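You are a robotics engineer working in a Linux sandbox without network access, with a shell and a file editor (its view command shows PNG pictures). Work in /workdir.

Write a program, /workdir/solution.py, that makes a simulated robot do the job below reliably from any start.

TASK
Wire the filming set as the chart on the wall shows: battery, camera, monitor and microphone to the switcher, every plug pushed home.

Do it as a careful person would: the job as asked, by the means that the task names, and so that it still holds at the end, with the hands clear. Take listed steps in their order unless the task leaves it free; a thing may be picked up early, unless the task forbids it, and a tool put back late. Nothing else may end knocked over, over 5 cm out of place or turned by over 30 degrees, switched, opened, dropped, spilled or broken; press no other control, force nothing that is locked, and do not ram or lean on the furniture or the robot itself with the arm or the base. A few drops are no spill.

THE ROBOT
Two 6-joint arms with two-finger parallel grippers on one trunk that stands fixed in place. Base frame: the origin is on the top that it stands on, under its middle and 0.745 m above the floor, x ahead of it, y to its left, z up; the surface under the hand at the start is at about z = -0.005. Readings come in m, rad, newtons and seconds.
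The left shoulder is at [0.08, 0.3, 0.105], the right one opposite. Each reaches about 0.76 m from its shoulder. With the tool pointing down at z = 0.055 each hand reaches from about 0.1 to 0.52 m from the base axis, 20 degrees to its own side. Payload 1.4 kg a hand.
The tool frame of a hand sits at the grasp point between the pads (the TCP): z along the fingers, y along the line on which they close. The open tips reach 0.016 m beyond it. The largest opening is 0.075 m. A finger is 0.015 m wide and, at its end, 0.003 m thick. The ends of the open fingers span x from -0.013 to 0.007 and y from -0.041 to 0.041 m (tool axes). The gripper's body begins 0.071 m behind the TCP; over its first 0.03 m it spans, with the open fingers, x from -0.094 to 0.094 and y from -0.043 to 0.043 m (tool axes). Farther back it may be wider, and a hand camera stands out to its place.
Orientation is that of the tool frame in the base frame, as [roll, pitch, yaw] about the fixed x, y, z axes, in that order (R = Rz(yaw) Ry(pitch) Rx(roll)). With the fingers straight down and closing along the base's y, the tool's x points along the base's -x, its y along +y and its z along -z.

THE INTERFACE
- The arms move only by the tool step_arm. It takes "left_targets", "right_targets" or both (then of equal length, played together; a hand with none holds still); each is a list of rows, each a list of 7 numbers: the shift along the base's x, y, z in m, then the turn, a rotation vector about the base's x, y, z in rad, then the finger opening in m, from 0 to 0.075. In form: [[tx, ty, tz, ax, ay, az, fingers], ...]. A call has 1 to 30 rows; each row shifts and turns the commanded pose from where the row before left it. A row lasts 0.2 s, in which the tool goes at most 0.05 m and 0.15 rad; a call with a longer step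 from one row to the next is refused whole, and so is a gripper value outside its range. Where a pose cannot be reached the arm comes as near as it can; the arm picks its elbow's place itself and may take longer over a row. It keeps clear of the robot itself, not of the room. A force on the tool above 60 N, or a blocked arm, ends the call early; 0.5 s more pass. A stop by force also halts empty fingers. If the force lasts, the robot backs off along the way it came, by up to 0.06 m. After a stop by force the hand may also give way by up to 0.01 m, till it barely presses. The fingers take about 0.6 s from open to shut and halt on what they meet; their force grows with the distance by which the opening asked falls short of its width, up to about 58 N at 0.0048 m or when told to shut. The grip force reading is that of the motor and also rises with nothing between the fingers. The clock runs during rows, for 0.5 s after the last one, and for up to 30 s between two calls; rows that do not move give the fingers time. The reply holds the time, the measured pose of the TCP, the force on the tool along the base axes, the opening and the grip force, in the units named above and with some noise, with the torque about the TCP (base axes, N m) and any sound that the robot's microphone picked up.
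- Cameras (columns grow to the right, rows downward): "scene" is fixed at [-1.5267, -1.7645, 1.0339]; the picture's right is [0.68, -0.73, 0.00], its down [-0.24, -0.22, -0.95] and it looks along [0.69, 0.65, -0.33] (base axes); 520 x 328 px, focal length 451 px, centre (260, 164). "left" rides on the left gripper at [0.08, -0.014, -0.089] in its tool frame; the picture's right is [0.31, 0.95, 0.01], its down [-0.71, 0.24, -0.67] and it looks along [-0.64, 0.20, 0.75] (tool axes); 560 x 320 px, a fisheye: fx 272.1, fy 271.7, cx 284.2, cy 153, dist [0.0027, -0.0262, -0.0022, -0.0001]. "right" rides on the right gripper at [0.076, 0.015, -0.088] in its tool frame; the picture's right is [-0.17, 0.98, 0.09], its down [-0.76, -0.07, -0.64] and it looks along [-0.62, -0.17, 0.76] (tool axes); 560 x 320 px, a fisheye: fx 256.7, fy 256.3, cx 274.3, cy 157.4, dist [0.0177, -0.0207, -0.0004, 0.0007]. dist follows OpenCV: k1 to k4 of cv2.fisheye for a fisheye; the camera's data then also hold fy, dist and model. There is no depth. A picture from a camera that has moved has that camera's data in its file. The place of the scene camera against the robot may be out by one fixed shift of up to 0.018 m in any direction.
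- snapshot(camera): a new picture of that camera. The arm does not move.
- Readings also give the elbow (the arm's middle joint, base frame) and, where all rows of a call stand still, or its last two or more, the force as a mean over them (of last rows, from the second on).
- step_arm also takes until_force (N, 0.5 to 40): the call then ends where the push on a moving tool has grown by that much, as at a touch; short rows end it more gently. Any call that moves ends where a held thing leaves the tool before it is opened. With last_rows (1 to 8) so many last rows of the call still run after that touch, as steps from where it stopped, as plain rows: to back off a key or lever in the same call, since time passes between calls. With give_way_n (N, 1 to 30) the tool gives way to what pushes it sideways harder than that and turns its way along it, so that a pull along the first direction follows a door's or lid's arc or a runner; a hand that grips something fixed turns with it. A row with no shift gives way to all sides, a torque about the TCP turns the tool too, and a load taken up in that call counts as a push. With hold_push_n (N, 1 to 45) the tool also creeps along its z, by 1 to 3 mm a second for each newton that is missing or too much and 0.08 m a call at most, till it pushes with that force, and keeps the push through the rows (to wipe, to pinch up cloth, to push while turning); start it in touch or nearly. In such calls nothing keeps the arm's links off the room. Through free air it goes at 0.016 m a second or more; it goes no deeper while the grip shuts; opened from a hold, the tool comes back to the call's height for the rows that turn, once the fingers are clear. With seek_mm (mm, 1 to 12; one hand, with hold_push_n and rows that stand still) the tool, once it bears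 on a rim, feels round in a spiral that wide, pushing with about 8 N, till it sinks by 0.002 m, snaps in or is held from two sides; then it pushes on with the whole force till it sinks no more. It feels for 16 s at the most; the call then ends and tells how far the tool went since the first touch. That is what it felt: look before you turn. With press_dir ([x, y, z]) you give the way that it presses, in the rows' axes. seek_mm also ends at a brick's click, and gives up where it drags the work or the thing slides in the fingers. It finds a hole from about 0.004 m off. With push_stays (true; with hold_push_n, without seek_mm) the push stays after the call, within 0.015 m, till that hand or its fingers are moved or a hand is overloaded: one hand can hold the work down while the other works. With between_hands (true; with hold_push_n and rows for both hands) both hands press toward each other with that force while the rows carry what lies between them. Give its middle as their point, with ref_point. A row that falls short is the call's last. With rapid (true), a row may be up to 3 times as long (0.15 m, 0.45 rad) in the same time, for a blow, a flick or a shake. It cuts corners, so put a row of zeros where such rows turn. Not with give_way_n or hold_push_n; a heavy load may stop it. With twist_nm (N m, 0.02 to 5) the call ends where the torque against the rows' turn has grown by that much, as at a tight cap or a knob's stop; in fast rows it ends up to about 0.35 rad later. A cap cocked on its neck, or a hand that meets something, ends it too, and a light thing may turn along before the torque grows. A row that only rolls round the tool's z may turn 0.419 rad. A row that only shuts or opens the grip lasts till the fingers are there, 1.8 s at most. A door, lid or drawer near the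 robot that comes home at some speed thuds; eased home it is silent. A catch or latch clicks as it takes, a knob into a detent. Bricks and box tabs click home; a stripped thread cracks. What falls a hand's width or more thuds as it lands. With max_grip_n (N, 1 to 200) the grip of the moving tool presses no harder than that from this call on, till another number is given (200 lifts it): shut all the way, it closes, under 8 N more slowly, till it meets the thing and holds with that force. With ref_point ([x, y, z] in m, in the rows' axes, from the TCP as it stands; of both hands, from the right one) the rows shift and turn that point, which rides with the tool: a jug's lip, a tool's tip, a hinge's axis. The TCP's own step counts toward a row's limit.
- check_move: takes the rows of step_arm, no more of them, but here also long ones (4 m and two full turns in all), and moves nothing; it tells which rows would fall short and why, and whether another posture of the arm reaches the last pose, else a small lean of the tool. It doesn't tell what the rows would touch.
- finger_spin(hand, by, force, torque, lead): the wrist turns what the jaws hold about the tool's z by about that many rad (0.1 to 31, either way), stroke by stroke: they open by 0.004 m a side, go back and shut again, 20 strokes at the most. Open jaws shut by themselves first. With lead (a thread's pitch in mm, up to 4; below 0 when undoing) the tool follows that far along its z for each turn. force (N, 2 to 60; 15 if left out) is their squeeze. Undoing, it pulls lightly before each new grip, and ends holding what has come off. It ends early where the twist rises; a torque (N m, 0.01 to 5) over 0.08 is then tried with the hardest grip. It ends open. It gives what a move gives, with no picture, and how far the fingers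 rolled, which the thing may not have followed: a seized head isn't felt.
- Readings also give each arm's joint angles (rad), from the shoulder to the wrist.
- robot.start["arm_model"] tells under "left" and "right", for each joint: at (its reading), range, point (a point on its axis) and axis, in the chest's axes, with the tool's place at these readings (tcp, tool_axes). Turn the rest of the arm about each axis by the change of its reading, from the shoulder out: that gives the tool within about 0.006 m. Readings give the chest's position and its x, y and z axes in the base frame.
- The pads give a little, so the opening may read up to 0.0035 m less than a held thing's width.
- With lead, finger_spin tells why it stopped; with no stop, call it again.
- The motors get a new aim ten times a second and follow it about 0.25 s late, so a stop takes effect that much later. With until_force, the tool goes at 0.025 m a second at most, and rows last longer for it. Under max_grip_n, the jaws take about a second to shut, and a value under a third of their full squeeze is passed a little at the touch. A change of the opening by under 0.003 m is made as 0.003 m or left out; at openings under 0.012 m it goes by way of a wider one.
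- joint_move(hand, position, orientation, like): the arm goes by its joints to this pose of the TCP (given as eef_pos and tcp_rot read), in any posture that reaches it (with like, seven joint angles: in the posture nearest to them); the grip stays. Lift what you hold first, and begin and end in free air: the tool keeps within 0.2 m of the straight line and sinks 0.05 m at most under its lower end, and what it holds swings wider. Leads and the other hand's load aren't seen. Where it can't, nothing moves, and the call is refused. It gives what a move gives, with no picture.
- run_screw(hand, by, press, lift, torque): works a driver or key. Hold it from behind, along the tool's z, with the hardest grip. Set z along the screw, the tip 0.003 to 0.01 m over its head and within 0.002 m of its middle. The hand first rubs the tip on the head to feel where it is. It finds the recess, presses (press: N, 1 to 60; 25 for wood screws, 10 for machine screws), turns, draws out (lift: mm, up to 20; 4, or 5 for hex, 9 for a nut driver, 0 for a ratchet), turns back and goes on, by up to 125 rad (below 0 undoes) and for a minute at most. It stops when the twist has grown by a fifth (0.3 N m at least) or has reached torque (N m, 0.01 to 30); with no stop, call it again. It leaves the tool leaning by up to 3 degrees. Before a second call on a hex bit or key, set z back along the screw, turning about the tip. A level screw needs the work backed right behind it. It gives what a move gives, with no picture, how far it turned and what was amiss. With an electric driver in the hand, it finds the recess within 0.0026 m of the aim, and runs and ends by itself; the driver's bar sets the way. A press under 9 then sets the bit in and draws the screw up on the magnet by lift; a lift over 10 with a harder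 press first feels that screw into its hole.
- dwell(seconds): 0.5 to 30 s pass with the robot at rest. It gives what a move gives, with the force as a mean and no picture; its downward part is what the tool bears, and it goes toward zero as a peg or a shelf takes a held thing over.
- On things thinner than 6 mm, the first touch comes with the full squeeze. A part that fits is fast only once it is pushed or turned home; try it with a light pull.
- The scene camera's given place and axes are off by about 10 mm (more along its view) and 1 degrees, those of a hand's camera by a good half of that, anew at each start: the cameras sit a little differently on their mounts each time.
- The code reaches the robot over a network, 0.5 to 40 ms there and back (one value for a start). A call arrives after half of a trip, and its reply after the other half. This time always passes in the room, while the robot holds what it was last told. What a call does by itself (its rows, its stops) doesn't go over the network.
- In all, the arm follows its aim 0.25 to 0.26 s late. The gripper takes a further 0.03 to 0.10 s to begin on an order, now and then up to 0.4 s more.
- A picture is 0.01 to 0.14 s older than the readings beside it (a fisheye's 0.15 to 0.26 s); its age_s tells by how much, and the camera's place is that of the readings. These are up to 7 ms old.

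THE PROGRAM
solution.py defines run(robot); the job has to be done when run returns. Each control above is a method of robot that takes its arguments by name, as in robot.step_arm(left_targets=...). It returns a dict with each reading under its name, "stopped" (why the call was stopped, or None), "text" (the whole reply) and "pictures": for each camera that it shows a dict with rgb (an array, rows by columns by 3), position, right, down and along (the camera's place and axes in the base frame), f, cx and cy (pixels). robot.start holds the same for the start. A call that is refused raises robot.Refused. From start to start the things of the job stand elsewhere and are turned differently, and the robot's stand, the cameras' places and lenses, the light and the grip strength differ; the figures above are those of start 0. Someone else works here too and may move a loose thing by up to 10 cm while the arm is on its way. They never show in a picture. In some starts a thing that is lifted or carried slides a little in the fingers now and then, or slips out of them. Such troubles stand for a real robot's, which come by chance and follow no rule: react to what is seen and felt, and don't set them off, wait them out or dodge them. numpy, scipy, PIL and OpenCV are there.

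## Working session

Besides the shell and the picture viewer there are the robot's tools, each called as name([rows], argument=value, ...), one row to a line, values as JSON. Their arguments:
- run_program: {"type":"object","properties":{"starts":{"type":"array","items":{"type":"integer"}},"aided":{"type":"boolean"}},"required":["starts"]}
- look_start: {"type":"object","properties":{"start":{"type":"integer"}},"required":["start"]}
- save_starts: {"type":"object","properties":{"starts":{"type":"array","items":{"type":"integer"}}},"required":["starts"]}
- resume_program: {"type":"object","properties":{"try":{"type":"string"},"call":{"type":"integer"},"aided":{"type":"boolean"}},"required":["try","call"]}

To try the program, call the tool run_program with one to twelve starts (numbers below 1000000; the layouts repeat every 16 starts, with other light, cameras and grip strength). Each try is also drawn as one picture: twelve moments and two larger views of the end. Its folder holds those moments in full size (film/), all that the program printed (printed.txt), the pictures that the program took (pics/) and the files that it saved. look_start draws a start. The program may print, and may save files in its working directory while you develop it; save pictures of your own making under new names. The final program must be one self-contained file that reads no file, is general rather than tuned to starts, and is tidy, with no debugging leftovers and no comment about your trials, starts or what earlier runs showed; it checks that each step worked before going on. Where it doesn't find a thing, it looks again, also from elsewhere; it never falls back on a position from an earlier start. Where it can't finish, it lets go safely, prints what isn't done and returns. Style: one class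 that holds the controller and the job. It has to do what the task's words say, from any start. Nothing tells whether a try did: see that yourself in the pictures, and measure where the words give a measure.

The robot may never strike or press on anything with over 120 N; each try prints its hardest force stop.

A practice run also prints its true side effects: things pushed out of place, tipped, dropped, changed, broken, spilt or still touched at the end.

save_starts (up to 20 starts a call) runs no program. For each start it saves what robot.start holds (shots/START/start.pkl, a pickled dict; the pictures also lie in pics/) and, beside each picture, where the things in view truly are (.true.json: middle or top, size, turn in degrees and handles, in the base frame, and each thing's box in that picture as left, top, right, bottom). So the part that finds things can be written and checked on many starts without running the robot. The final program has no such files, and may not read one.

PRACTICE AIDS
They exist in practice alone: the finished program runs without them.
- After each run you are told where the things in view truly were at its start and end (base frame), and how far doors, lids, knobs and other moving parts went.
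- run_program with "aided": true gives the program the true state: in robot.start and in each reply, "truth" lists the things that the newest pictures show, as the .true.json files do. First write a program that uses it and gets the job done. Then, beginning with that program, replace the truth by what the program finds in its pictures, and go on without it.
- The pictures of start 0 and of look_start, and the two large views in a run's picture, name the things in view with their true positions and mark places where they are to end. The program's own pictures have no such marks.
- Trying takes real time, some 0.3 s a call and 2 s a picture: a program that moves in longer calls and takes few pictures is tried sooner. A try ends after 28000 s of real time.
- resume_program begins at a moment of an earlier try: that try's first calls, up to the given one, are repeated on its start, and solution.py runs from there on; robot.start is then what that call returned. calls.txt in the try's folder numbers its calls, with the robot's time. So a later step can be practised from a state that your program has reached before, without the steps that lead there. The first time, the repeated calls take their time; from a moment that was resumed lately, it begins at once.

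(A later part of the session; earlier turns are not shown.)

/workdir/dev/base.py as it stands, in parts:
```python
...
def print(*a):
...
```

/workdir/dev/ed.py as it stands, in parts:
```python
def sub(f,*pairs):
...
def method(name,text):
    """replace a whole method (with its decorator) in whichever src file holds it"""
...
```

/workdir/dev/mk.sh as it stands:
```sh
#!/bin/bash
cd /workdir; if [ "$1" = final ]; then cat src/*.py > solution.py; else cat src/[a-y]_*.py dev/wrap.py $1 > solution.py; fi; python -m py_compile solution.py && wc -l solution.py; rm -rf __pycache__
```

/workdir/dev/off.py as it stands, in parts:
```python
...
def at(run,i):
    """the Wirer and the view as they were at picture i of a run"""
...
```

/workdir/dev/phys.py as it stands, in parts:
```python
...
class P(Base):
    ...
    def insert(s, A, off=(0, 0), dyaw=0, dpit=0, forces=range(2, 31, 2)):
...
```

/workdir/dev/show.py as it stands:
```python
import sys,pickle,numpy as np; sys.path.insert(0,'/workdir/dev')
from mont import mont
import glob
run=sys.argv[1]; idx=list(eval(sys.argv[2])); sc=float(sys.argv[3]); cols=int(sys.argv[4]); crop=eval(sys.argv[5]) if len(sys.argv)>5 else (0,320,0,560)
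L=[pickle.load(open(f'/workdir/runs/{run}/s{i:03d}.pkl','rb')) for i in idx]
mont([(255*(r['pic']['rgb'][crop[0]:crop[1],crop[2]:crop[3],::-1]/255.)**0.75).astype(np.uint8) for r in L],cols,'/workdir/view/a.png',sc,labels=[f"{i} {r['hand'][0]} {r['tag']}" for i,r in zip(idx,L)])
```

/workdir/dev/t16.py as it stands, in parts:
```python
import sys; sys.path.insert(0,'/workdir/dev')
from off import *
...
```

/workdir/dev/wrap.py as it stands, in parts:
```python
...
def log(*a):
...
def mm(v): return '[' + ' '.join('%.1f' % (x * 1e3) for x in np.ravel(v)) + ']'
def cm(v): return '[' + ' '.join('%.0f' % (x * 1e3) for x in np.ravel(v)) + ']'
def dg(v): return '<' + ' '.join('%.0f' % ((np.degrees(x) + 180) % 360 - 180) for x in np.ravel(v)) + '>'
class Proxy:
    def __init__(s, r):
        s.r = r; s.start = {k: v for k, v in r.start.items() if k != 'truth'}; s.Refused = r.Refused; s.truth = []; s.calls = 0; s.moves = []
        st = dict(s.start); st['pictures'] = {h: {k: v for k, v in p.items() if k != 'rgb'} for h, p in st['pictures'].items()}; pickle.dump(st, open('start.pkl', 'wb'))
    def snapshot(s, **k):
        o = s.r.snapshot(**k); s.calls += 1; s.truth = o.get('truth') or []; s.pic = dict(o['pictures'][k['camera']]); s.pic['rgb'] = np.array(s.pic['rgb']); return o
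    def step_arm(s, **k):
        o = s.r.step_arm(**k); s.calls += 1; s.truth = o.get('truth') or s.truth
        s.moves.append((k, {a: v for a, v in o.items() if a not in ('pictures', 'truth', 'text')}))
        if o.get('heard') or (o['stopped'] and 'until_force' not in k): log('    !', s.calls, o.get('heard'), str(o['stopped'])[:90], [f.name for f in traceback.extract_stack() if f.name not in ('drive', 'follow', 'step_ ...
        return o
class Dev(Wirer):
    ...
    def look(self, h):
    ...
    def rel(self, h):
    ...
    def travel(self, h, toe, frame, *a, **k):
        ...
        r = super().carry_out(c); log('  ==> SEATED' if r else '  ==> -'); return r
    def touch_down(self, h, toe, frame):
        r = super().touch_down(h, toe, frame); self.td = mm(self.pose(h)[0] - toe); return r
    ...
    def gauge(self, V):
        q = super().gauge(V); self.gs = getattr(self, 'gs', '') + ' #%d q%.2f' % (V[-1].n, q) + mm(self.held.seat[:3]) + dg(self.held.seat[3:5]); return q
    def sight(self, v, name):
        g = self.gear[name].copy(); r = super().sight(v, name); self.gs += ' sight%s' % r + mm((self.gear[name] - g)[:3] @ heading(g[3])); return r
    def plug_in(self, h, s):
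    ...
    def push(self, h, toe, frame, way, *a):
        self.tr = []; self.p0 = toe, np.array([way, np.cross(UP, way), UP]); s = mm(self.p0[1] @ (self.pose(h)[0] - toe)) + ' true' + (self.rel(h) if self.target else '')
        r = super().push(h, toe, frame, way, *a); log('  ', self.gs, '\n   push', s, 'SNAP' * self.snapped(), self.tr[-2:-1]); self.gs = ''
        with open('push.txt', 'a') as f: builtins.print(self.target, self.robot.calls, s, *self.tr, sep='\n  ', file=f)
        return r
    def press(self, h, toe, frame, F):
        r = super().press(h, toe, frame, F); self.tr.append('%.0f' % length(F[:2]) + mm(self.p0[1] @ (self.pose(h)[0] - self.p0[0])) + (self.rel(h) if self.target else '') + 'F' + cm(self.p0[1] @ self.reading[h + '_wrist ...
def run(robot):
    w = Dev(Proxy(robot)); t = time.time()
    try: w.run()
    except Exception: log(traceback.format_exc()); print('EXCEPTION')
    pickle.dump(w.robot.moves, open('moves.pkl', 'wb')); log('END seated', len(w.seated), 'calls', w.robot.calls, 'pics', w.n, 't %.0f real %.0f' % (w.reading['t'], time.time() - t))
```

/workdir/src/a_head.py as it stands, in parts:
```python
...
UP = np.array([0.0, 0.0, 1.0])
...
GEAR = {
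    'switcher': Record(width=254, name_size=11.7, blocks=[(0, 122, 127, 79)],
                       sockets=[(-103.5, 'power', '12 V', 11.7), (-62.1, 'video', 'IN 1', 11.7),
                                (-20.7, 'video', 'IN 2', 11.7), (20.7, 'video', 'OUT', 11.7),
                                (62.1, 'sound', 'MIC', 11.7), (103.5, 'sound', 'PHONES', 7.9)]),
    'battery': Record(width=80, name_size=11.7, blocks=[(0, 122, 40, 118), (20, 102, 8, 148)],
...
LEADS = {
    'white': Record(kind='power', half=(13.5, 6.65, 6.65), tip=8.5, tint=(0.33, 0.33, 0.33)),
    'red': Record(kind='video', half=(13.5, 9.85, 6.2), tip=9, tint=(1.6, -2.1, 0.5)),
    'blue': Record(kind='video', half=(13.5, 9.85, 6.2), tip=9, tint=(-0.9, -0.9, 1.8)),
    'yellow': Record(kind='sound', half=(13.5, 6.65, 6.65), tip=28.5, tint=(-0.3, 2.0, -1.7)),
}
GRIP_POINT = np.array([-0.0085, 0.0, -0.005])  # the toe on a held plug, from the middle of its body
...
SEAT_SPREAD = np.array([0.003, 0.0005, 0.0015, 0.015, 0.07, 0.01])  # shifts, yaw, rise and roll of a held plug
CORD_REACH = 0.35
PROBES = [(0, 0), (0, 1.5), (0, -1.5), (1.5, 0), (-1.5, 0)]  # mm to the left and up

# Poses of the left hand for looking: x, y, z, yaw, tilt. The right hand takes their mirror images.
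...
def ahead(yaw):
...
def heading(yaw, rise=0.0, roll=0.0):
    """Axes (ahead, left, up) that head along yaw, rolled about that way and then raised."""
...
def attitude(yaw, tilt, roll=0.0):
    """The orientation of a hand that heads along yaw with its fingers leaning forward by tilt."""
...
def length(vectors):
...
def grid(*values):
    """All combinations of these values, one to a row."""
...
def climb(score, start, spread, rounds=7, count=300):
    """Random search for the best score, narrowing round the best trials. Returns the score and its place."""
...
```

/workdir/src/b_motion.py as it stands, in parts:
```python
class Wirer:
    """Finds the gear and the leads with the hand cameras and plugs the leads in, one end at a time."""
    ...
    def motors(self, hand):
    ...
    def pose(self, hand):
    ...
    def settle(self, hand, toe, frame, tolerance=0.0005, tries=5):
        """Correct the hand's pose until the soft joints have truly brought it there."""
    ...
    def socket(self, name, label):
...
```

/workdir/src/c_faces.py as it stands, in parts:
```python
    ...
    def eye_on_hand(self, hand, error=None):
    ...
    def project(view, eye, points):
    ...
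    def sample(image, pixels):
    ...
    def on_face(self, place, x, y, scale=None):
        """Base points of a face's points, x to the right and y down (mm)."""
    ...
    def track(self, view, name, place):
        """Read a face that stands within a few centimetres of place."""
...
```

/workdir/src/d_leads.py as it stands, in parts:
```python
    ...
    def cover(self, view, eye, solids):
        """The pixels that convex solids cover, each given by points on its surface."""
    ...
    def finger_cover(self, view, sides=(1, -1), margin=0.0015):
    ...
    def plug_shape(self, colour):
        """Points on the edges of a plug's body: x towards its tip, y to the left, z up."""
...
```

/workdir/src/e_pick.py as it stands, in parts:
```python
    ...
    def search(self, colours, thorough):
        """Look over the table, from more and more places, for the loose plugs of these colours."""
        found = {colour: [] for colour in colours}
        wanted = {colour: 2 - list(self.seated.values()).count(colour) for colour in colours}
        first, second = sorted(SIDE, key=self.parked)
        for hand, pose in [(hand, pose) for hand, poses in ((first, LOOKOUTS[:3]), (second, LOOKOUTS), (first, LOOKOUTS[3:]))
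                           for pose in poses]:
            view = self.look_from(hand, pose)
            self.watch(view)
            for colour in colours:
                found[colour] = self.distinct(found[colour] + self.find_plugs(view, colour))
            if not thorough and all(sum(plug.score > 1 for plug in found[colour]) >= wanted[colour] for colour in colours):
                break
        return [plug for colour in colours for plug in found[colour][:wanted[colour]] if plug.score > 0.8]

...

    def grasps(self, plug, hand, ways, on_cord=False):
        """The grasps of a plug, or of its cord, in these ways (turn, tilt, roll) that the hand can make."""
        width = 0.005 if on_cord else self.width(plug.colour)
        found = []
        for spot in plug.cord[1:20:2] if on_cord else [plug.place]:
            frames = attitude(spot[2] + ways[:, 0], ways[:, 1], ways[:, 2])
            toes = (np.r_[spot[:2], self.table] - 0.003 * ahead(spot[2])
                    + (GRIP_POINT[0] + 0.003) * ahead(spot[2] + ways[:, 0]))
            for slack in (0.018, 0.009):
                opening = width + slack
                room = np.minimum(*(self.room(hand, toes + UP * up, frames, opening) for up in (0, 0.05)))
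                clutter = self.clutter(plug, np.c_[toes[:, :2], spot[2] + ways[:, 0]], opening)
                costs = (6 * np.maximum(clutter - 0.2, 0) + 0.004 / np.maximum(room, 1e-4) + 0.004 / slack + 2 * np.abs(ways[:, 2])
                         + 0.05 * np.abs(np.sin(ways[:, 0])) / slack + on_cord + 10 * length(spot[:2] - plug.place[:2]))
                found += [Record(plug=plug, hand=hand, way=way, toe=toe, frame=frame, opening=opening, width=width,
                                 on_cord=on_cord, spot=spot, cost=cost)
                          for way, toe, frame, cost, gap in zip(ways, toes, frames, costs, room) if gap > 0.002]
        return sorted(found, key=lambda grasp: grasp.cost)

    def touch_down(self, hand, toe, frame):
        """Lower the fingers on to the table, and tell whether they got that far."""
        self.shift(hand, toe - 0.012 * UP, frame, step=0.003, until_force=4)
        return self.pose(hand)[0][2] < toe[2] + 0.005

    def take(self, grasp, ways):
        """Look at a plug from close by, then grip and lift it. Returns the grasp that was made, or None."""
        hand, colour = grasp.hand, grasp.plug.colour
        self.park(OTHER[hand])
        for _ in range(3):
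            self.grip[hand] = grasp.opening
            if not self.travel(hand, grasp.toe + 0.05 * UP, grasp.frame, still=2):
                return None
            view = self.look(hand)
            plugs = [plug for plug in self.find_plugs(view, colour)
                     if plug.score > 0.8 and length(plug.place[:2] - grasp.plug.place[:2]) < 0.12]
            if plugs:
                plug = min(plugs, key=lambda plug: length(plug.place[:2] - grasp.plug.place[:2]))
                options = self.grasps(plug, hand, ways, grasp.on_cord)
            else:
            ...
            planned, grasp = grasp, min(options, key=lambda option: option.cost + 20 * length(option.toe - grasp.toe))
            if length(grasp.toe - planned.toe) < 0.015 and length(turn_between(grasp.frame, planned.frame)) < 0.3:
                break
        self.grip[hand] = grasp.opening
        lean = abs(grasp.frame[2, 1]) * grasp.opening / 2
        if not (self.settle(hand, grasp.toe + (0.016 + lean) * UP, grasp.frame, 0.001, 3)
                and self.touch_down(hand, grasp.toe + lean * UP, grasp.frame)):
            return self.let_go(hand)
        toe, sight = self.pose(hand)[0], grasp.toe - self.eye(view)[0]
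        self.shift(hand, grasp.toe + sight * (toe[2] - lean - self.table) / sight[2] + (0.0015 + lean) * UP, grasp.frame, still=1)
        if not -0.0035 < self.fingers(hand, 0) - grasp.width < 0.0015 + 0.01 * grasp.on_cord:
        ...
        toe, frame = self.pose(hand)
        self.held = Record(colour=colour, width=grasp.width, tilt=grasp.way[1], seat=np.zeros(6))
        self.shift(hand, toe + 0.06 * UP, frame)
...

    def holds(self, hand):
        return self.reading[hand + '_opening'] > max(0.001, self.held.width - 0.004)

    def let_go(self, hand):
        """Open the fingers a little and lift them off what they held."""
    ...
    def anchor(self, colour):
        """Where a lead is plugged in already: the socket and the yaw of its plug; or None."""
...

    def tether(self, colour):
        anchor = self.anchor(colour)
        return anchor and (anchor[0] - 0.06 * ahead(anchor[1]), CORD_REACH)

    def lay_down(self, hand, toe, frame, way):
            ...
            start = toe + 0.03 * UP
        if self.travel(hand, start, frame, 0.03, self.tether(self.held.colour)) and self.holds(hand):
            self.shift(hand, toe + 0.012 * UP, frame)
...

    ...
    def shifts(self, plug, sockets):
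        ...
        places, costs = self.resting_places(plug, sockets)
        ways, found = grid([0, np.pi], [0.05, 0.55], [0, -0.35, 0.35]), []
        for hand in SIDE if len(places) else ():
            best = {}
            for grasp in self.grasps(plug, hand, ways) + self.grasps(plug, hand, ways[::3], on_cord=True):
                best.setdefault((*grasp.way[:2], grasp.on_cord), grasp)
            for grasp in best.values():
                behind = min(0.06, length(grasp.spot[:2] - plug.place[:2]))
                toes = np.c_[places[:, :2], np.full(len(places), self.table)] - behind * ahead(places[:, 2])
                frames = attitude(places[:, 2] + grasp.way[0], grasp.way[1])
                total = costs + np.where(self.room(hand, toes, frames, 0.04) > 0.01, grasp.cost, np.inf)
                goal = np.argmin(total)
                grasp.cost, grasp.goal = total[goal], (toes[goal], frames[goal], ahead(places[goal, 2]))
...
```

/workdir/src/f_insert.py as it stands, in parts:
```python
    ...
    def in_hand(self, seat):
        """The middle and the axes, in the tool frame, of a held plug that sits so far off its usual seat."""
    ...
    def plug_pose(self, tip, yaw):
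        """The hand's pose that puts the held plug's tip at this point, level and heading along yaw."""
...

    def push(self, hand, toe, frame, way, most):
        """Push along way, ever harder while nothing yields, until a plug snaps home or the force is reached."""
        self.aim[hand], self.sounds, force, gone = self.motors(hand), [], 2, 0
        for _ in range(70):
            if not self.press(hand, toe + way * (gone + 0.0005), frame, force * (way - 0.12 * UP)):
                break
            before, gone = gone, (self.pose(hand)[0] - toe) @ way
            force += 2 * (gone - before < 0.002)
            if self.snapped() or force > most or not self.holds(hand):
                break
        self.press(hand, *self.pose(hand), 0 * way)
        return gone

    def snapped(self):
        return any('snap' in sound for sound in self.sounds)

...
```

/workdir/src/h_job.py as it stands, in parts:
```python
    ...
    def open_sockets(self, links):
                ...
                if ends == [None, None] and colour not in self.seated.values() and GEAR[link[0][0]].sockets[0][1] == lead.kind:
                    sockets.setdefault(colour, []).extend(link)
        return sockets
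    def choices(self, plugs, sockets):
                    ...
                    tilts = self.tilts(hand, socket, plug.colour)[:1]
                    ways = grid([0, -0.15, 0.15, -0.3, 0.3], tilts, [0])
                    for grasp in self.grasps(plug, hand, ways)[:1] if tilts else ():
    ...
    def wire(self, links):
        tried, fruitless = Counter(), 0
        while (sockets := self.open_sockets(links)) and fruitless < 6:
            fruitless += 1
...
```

View /workdir/view/a.png

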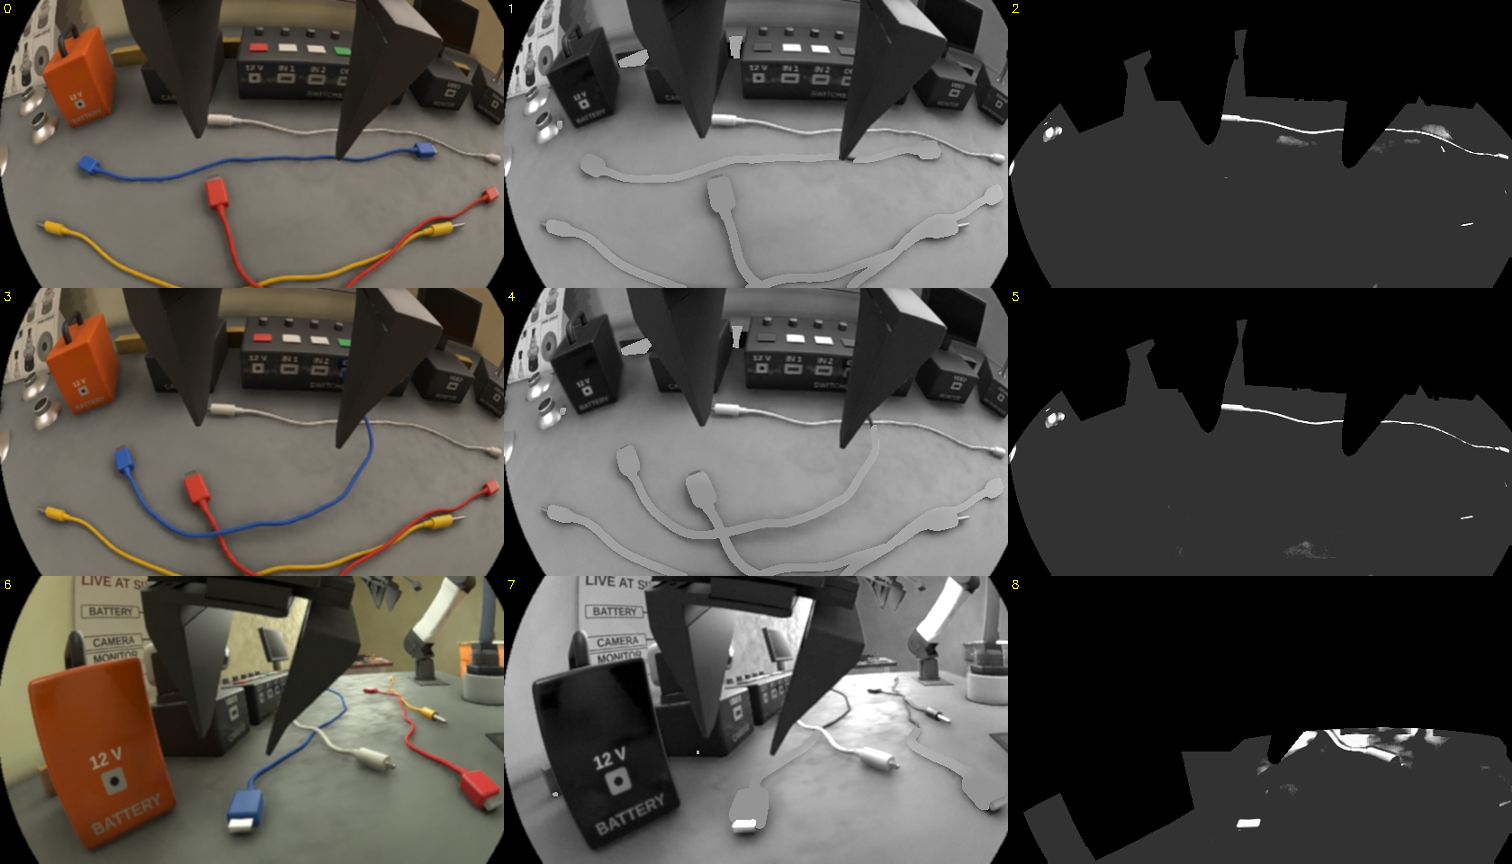

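```bash
cd /workdir; export OMP_NUM_THREADS=1; cp -r src /tmp/src018; python - <<'E'
import sys; sys.path.insert(0,'dev')
from ed import *
method('sight','''
    def sight(self, view, socket, depth):
        """Correct a face's place, by up to depth along its way, by the print that the fingers leave free."""
        name, eye = socket[0], self.eye(view)
        place, drawing, half = self.gear[name], self.drawings[name], GEAR[name].width / 2 - 3
        middle, axes = self.in_hand(self.held.seat)
        plug = middle + (self.plug_shape(self.held.colour) * [2, 1.3, 1.4] - [0.01, 0, 0]) @ axes.T
        free = np.float32(~self.finger_cover(view) & ~self.cover(view, self.eye_on_hand(view.hand), [plug]))
        image = view.grey - cv2.GaussianBlur(view.grey * free, (0, 0), 8) / (cv2.GaussianBlur(free, (0, 0), 8) + 1e-6)
        image *= free / np.sqrt(cv2.GaussianBlur(free * image ** 2, (0, 0), 12) + 25)
        spots = grid(np.arange(-half, half, 1.2), np.arange(-24, 32, 1.2))
        spots = spots[length(self.on_face(place, *spots.T) - self.socket(*socket)) < 0.06]
        sheet = cv2.GaussianBlur(drawing.sheet, (0, 0), 1.3) - cv2.GaussianBlur(drawing.sheet, (0, 0), 8)
        points, ink = self.on_face(place, *spots.T), self.sample(sheet, 2 * (spots + [drawing.middle, 50]) - 0.5)
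        pixels, ways = self.project(view, eye, points), heading(place[3]).T
        slopes = np.float32(self.project(view, eye, points + 0.001 * ways[:, None]) - pixels) / 0.001

        def score(shifts):
            seen = self.sample(image, np.float32(pixels) + np.tensordot(np.float32(shifts), slopes, 1))
            return seen @ ink / (length(seen) * length(ink) + 1e-9)

        quality, shift = climb(score, np.zeros(3), np.array([depth, 0.002 + depth / 2, 0.003]), rounds=9)
        if quality > 0.25:
            self.gear[name] = place + np.r_[shift @ ways, 0]
        return quality

    def tip(self, hand):
        """Where the held plug's tip is."""
        (toe, frame), (middle, axes), lead = self.pose(hand), self.in_hand(self.held.seat), LEADS[self.held.colour]
        return toe + frame @ (middle + axes[:, 0] * (lead.half[0] + lead.tip) * self.scale / 1000)
''')
E
cat > dev/t17.py <<'E'
import sys; sys.path.insert(0,'/workdir/dev')
from off import *
src=open('/workdir/dev/wrap.py').read(); exec(src[:src.index('def run(robot)')])
for run in sys.argv[1:]:
    prev=None
    for i in range(200):
        try: w,v=at(run,i)
        except FileNotFoundError: break
        if v.rec['tag']=='plug_in' and prev=='plug_in' and w.pose(v.hand)[0][2]<0.05:
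            w.__class__=Dev; w.robot.truth=v.rec['truth']; s=w.target; g=w.gear[s[0]].copy(); e=lambda:mm((w.tip(v.hand)-w.socket(*s))@heading(g[3])); a=e(); t=time.time()
            q=Wirer.sight(w,v,s,.004); b=e(); w.gear[s[0]]=g+np.r_[heading(g[3])@[.012,.005,0],0]; q2=Wirer.sight(w,v,s,.016); Wirer.sight(w,v,s,.004)
            print(run,i,s[1],a,'->',b,'%.2f'%q,'| far',e(),'%.2f'%q2,'true',w.rel(v.hand),'%.1fs'%(time.time()-t))
        prev=v.rec['tag']
E
python dev/t17.py 017_start3 018_start2 018_start3 018_start10
```

```text
017_start3 35 OUT [-12.7 -0.5 3.7] -> [-13.2 -1.1 3.0] 0.64 | far [-13.3 -1.1 3.0] 0.64 true [-12.7 -0.1 6.3]<0 0> 0.5s
017_start3 44 VIDEO [-11.1 0.0 2.0] -> [-10.1 1.9 0.5] 0.37 | far [-10.1 1.9 0.5] 0.36 true [-9.2 0.6 -0.3]<0 1> 0.4s
017_start3 46 VIDEO [-12.2 -0.4 3.9] -> [-11.8 1.4 3.6] 0.34 | far [-11.8 1.4 3.6] 0.34 true [-10.2 1.1 2.7]<1 1> 0.4s
017_start3 57 12 V [-11.8 0.4 1.9] -> [-17.9 4.8 1.7] 0.45 | far [-18.2 5.1 1.7] 0.45 true [-9.5 2.5 0.3]<1 0> 0.3s
018_start2 30 OUT [-11.1 0.0 3.1] -> [-11.7 -0.3 3.6] 0.57 | far [-11.7 -0.3 3.5] 0.57 true [-13.4 -1.8 3.5]<1 -1> 0.4s
018_start2 47 VIDEO [-11.1 -0.0 1.7] -> [-10.2 -1.5 0.5] 0.37 | far [-10.2 -1.5 0.6] 0.37 true [-7.5 -0.9 -0.1]<-2 0> 0.4s
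018_start2 54 MIC [-12.3 0.7 1.6] -> [-12.6 0.2 1.7] 0.50 | far [-12.6 0.2 1.7] 0.50 true [-14.3 1.7 1.9]<0 0> 0.4s
018_start2 75 SOUND [-10.9 0.1 3.0] -> [-13.6 0.7 3.9] 0.32 | far [-13.1 0.7 3.8] 0.32 true [-14.9 0.7 3.9]<0 0> 0.2s
018_start2 99 12 V [-12.1 0.1 2.5] -> [-17.9 1.9 4.1] 0.61 | far [-18.3 2.0 4.2] 0.61 true [-10.2 1.2 1.9]<0 0> 0.2s
018_start3 30 MIC [-10.8 0.3 2.5] -> [-11.1 0.8 2.8] 0.61 | far [-11.1 0.8 2.8] 0.61 true [-9.9 1.8 6.9]<0 1> 0.4s
018_start3 88 VIDEO [-10.3 -1.1 2.2] -> [-11.4 -0.5 1.4] 0.28 | far [-11.5 -0.5 1.4] 0.28 true [-10.1 0.6 2.0]<-1 0> 0.3s
018_start10 29 OUT [-11.9 0.4 1.3] -> [-12.1 0.6 1.3] 0.65 | far [-12.2 0.6 1.3] 0.65 true [-10.9 1.3 1.3]<1 0> 0.4s
```

```bash
cd /workdir; export OMP_NUM_THREADS=1; python - <<'E'
import sys; sys.path.insert(0,'dev')
from ed import *
sub('f',"self.socket(*socket)) < 0.06]","self.socket(*socket)) < 0.1]","length(ink) + 1e-9)\n","length(ink) + 1e-9) - 0.02 * np.sum((shifts / spread) ** 2, 1)\n",
"""        quality, shift = climb(score, np.zeros(3), np.array([depth, 0.002 + depth / 2, 0.003]), rounds=9)
        if quality > 0.25:""","""        spread = np.array([depth, 0.003 + depth / 2, 0.003])
        quality, shift = climb(score, np.zeros(3), spread, rounds=9)
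        if quality > 0.2:""")
sub('dev/t17.py',"q=Wirer.sight(w,v,s,.004)","q=Wirer.sight(w,v,s,.002)","Wirer.sight(w,v,s,.016); Wirer.sight(w,v,s,.004)","Wirer.sight(w,v,s,.02)")
E
python dev/t17.py 017_start3 018_start2 018_start3 018_start10; python dev/show.py 018_start2 "[99,75,47,54]" 1 2
```

```text
017_start3 35 OUT [-12.7 -0.5 3.7] -> [-13.3 -1.1 3.0] 0.71 | far [-12.9 -0.9 2.9] 0.70 true [-12.7 -0.1 6.3]<0 0> 0.5s
017_start3 44 VIDEO [-11.1 0.0 2.0] -> [-10.8 2.0 0.6] 0.36 | far [-10.0 2.4 0.5] 0.34 true [-9.2 0.6 -0.3]<0 1> 0.2s
017_start3 46 VIDEO [-12.2 -0.4 3.9] -> [-11.9 1.4 3.6] 0.34 | far [-11.6 1.9 3.6] 0.33 true [-10.2 1.1 2.7]<1 1> 0.2s
017_start3 57 12 V [-11.8 0.4 1.9] -> [-12.5 2.7 1.1] 0.61 | far [-13.9 3.7 1.3] 0.61 true [-9.5 2.5 0.3]<1 0> 0.3s
018_start2 30 OUT [-11.1 0.0 3.1] -> [-11.5 -0.3 3.5] 0.68 | far [-11.2 -0.1 3.6] 0.67 true [-13.4 -1.8 3.5]<1 -1> 0.5s
018_start2 47 VIDEO [-11.1 -0.0 1.7] -> [-10.9 -1.5 0.7] 0.37 | far [-10.1 -1.2 0.7] 0.36 true [-7.5 -0.9 -0.1]<-2 0> 0.2s
018_start2 54 MIC [-12.3 0.7 1.6] -> [-12.7 0.2 1.4] 0.60 | far [-12.4 0.4 1.5] 0.59 true [-14.3 1.7 1.9]<0 0> 0.4s
018_start2 75 SOUND [-10.9 0.1 3.0] -> [-11.2 0.6 3.2] 0.32 | far [-13.0 0.9 3.8] 0.31 true [-14.9 0.7 3.9]<0 0> 0.2s
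018_start2 99 12 V [-12.1 0.1 2.5] -> [-12.7 0.7 3.0] 0.70 | far [-13.3 1.3 3.3] 0.70 true [-10.2 1.2 1.9]<0 0> 0.3s
018_start3 30 MIC [-10.8 0.3 2.5] -> [-10.8 0.8 2.7] 0.68 | far [-10.0 1.1 2.8] 0.67 true [-9.9 1.8 6.9]<0 1> 0.4s
018_start3 88 VIDEO [-10.3 -1.1 2.2] -> [-10.7 -0.4 1.3] 0.28 | far [-11.2 -0.2 1.5] 0.27 true [-10.1 0.6 2.0]<-1 0> 0.2s
018_start10 29 OUT [-11.9 0.4 1.3] -> [-12.2 0.5 1.3] 0.72 | far [-11.6 0.8 1.3] 0.71 true [-10.9 1.3 1.3]<1 0> 0.5s
```

View /workdir/view/a.png

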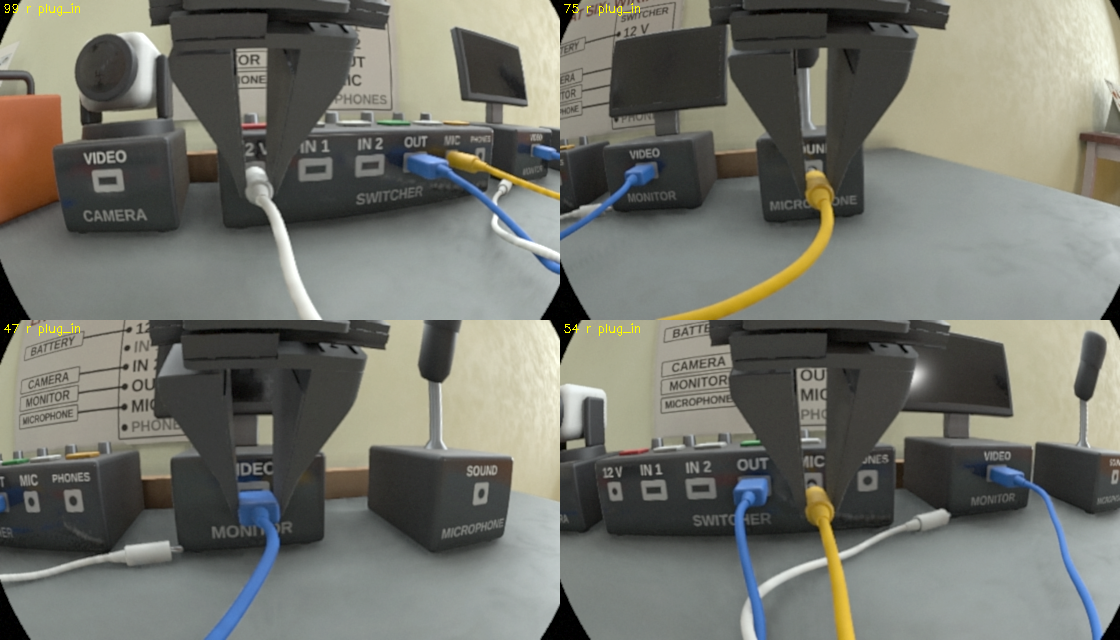

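```bash
cd /workdir; export OMP_NUM_THREADS=1; python - <<'E'
import sys; sys.path.insert(0,'dev')
from ed import *
method('plug_in','''
    def line_up(self, hand, socket, offset):
        """Bring the held plug's tip before a socket, this far off its middle. Tells whether both could be seen."""
        name, yaw = socket[0], self.gear[socket[0]][3]
        if not self.travel(hand, *self.plug_pose(self.socket(*socket) + heading(yaw) @ [-0.02, 0, 0.04], yaw), 0.03,
                           self.held.tether, still=2):
            return False
        above = self.look(hand)
        reading = self.holds(hand) and self.track(above, name, self.gear[name])
        if not reading or self.gauge([above]) < 0.3:
            return False
        self.gear[name], yaw = reading[1], reading[1][3]

        def pose(gap, up=0.0):
            return self.plug_pose(self.socket(*socket) + heading(yaw) @ (offset + [-gap, 0, up]), yaw)

        self.settle(hand, *pose(0.012, 0.003), 0.001, 2)
        before = self.look(hand)
        self.sight(before, socket, 0.002)
        self.gauge([above, before])
        return self.settle(hand, *pose(0.007), 0.0004, 2) and self.settle(hand, *pose(0.004), 0.0004, 5)

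    def plug_in(self, hand, socket):
        """Push the held plug home in a socket, trying round the spot where the socket shows."""
        name, back = socket[0], LEADS[self.held.colour].tip / 1000 + 0.012
        for aside, up in PROBES:
            offset = np.array([0, aside, up]) / 1000
            if not self.line_up(hand, socket, offset):
                return False
            yaw = self.gear[name][3]
            toe, frame = self.plug_pose(self.socket(*socket) + heading(yaw) @ offset, yaw)
            for most in PUSHES:
                if self.push(hand, toe, frame, ahead(yaw), most):
                    self.gear[name] += np.r_[(self.tip(hand) - (back - 0.012) * ahead(yaw) - self.socket(*socket))[:2], 0, 0]
                    return True
                self.shift(hand, self.pose(hand)[0] - back * ahead(yaw), frame, 0.008, still=2)
                self.gear[name] += np.r_[(self.tip(hand) + 0.007 * ahead(yaw) - self.socket(*socket))[:2], 0, 0]
                self.sight(self.look(hand), socket, back - 0.004)
                toe = self.pose(hand)[0]
                if (self.socket(*socket) - self.tip(hand)) @ ahead(yaw) > 0.005 or not self.holds(hand):
                    break
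            else:
                self.let_go(hand)
                return False
        return False
''')
method('push','''
    def push(self, hand, toe, frame, way, most):
        """Push along way, ever harder while nothing yields, up to a force. Tells whether the plug snapped home."""
        self.aim[hand], self.sounds, force, gone = self.motors(hand), [], 2, 0
        for _ in range(90):
            snapped = self.snapped()
            if not self.press(hand, toe + way * (gone + 0.0005), frame, force * (way - 0.12 * UP)):
                break
            before, gone = gone, (self.pose(hand)[0] - toe) @ way
            force += 2 * (gone - before < 0.002)
            if snapped or force > most or not self.holds(hand):
                break
        self.press(hand, *self.pose(hand), 0 * way)
        return self.snapped()
''')
sub('a',"CORD_REACH = 0.35\n","CORD_REACH = 0.35\nPUSHES = (28, 38, 46)  # N, at the most, in one try after another\n")
method('grasps','''
    def grasps(self, plug, hand, ways, on_cord=False):
        """The grasps of a plug, or of its cord, in these ways (turn, tilt) that the hand can make."""
        width = 0.005 if on_cord else self.width(plug.colour)
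        found = []
        for spot in plug.cord[1:20:2] if on_cord else [plug.place]:
            yaws, tilts, behind = spot[2] + ways[:, 0], ways[:, 1], length(spot[:2] - plug.place[:2])
            toes = np.r_[spot[:2], self.table] - 0.003 * ahead(spot[2]) + (GRIP_POINT[0] + 0.003) * ahead(yaws)
            frames = attitude(yaws, tilts)
            hovers = toes + 0.055 * UP - 0.03 * tilts[:, None] * ahead(yaws), attitude(yaws, 0.6 * tilts)
            for slack in (0.018, 0.009):
                opening = width + slack
                room = np.minimum(self.room(hand, toes, frames, opening), self.room(hand, *hovers, opening))
                clutter = self.clutter(plug, np.c_[toes[:, :2], yaws], opening)
                costs = (6 * np.maximum(clutter - 0.2, 0) + 0.004 / np.maximum(room, 1e-4) + 0.004 / slack
                         + 0.05 * np.abs(np.sin(ways[:, 0])) / slack + on_cord + 10 * behind)
                found += [Record(plug=plug, hand=hand, way=ways[i], toe=toes[i], frame=frames[i], opening=opening, width=width,
                                 hover=(hovers[0][i], hovers[1][i]), on_cord=on_cord, spot=spot, behind=behind, cost=costs[i])
                          for i in np.flatnonzero(room > 0.002)]
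        return sorted(found, key=lambda grasp: grasp.cost)
''')
method('touch_down','''
    def touch_down(self, hand, toe, frame):
        """Lower the fingers on to the table, and tell whether they got that far."""
        for force in (4, 7):
            if self.pose(hand)[0][2] > toe[2] + 0.004:
                self.shift(hand, toe - 0.012 * UP, frame, step=0.003, until_force=force)
        return self.pose(hand)[0][2] < toe[2] + 0.009
''')
sub('e',"self.travel(hand, grasp.toe + 0.05 * UP, grasp.frame, still=2)","self.travel(hand, *grasp.hover, still=2)",
"if plug.score > 0.8 and length(","if length(",
"""        lean = abs(grasp.frame[2, 1]) * grasp.opening / 2
        if not (self.settle(hand, grasp.toe + (0.016 + lean) * UP, grasp.frame, 0.001, 3)
                and self.touch_down(hand, grasp.toe + lean * UP, grasp.frame)):""",
"""        if not (self.settle(hand, grasp.toe + 0.018 * UP, grasp.frame, 0.001, 3) and self.touch_down(hand, grasp.toe, grasp.frame)):""",
"sight * (toe[2] - lean - self.table) / sight[2] + (0.0015 + lean) * UP","sight * min(toe[2] - self.table, 0.005) / sight[2] + 0.0015 * UP",
"tilt=grasp.way[1], seat=np.zeros(6))","tilt=grasp.way[1], seat=np.zeros(6),\n                           tether=self.tether(colour, grasp.behind))",
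"sum(plug.score > 1 for","sum(plug.score > 0.85 for","[:wanted[colour]] if plug.score > 0.8]","[:wanted[colour]] if plug.score > 0.65]",
"def tether(self, colour):\n","def tether(self, colour, behind=0.0):\n        \"\"\"The ball within which a lead that is held so far behind its plug doesn't pull at its other end.\"\"\"\n","ahead(anchor[1]), CORD_REACH)","ahead(anchor[1]), CORD_REACH - 1.2 * behind)",
"0.03, self.tether(self.held.colour)) and","0.03, self.held.tether) and",
"grid([0, np.pi], [0.05, 0.55], [0, -0.35, 0.35]), []","grid([0, np.pi], [0.05, 0.55]), []","ways[::3]","ways","(*grasp.way[:2], grasp.on_cord)","(*grasp.way, grasp.on_cord)",
"""                behind = min(0.06, length(grasp.spot[:2] - plug.place[:2]))
""","","- behind * ahead(places[:, 2])","- min(0.06, grasp.behind) * ahead(places[:, 2])",
"""                goal = np.argmin(total)""","""                if tether := self.tether(plug.colour, grasp.behind):
                    total[length(toes - tether[0]) > tether[1]] = np.inf
                goal = np.argmin(total)""",
"        return self.reading[hand + '_opening'] > max(0.001, self.held.width - 0.004)","        return self.grip[hand] == 0 and self.reading[hand + '_opening'] > max(0.001, self.held.width - 0.004)",
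"""        if self.travel(hand, start, frame, 0.03""","""        if self.holds(hand) and self.travel(hand, start, frame, 0.03""")
sub('h',"sockets.setdefault(colour, []).extend(link)","sockets.setdefault(colour, []).append(link[0])","tilts, [0])","tilts)","fruitless < 6","fruitless < 8")
sub('dev/wrap.py',"""    def sight(self, v, name):
        g = self.gear[name].copy(); r = super().sight(v, name); self.gs += ' sight%s' % r + mm((self.gear[name] - g)[:3] @ heading(g[3])); return r""",
"""    def sight(self, v, s, depth):
        g = self.gear[s[0]].copy(); r = super().sight(v, s, depth); self.gs += ' sight%.2f' % r + mm((self.gear[s[0]] - g)[:3] @ heading(g[3]))
        if depth > .005: log('    after', self.gs, mm((self.tip(v.hand) - self.socket(*s)) @ heading(g[3])), 'true', self.rel(v.hand)); self.gs = ''
        return r""",
"self.gs = getattr(self, 'gs', '') + ' #%d q%.2f' % (V[-1].n, q) + mm(self.held.seat[:3]) + dg(self.held.seat[3:5]); return q","self.gs += ' #%d q%.2f' % (V[-1].n, q) + (mm(self.held.seat[:3]) + dg(self.held.seat[3:5])) * (len(V) > 1); return q",
"log('  ', self.gs, '\\n   push', s, 'SNAP' * self.snapped(), self.tr[-2:-1])","log('  ', self.gs, 'push', s.split('true')[1], 'SNAP' * self.snapped(), self.tr[-2] if len(self.tr) > 1 else '')",
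"s.pic['rgb'] = np.array(s.pic['rgb']); return o","""s.pic['rgb'] = np.array(s.pic['rgb'])
        for t in s.truth:
            if t['name'] in GEAR:
                p = np.r_[np.array(t['centre'])[:2] * 1e3, (t['yaw'] + 270) % 360 - 180]; q = s.last.setdefault(t['name'], p)
                if np.abs(p - q).max() > 8: log('      ~', t['name'], cm(q / 1e3), cm(p / 1e3)); s.last[t['name']] = p
        return o""","s.moves = []","s.moves = []; s.last = {}")
E
dev/mk.sh
```

```text
1279 solution.py
```

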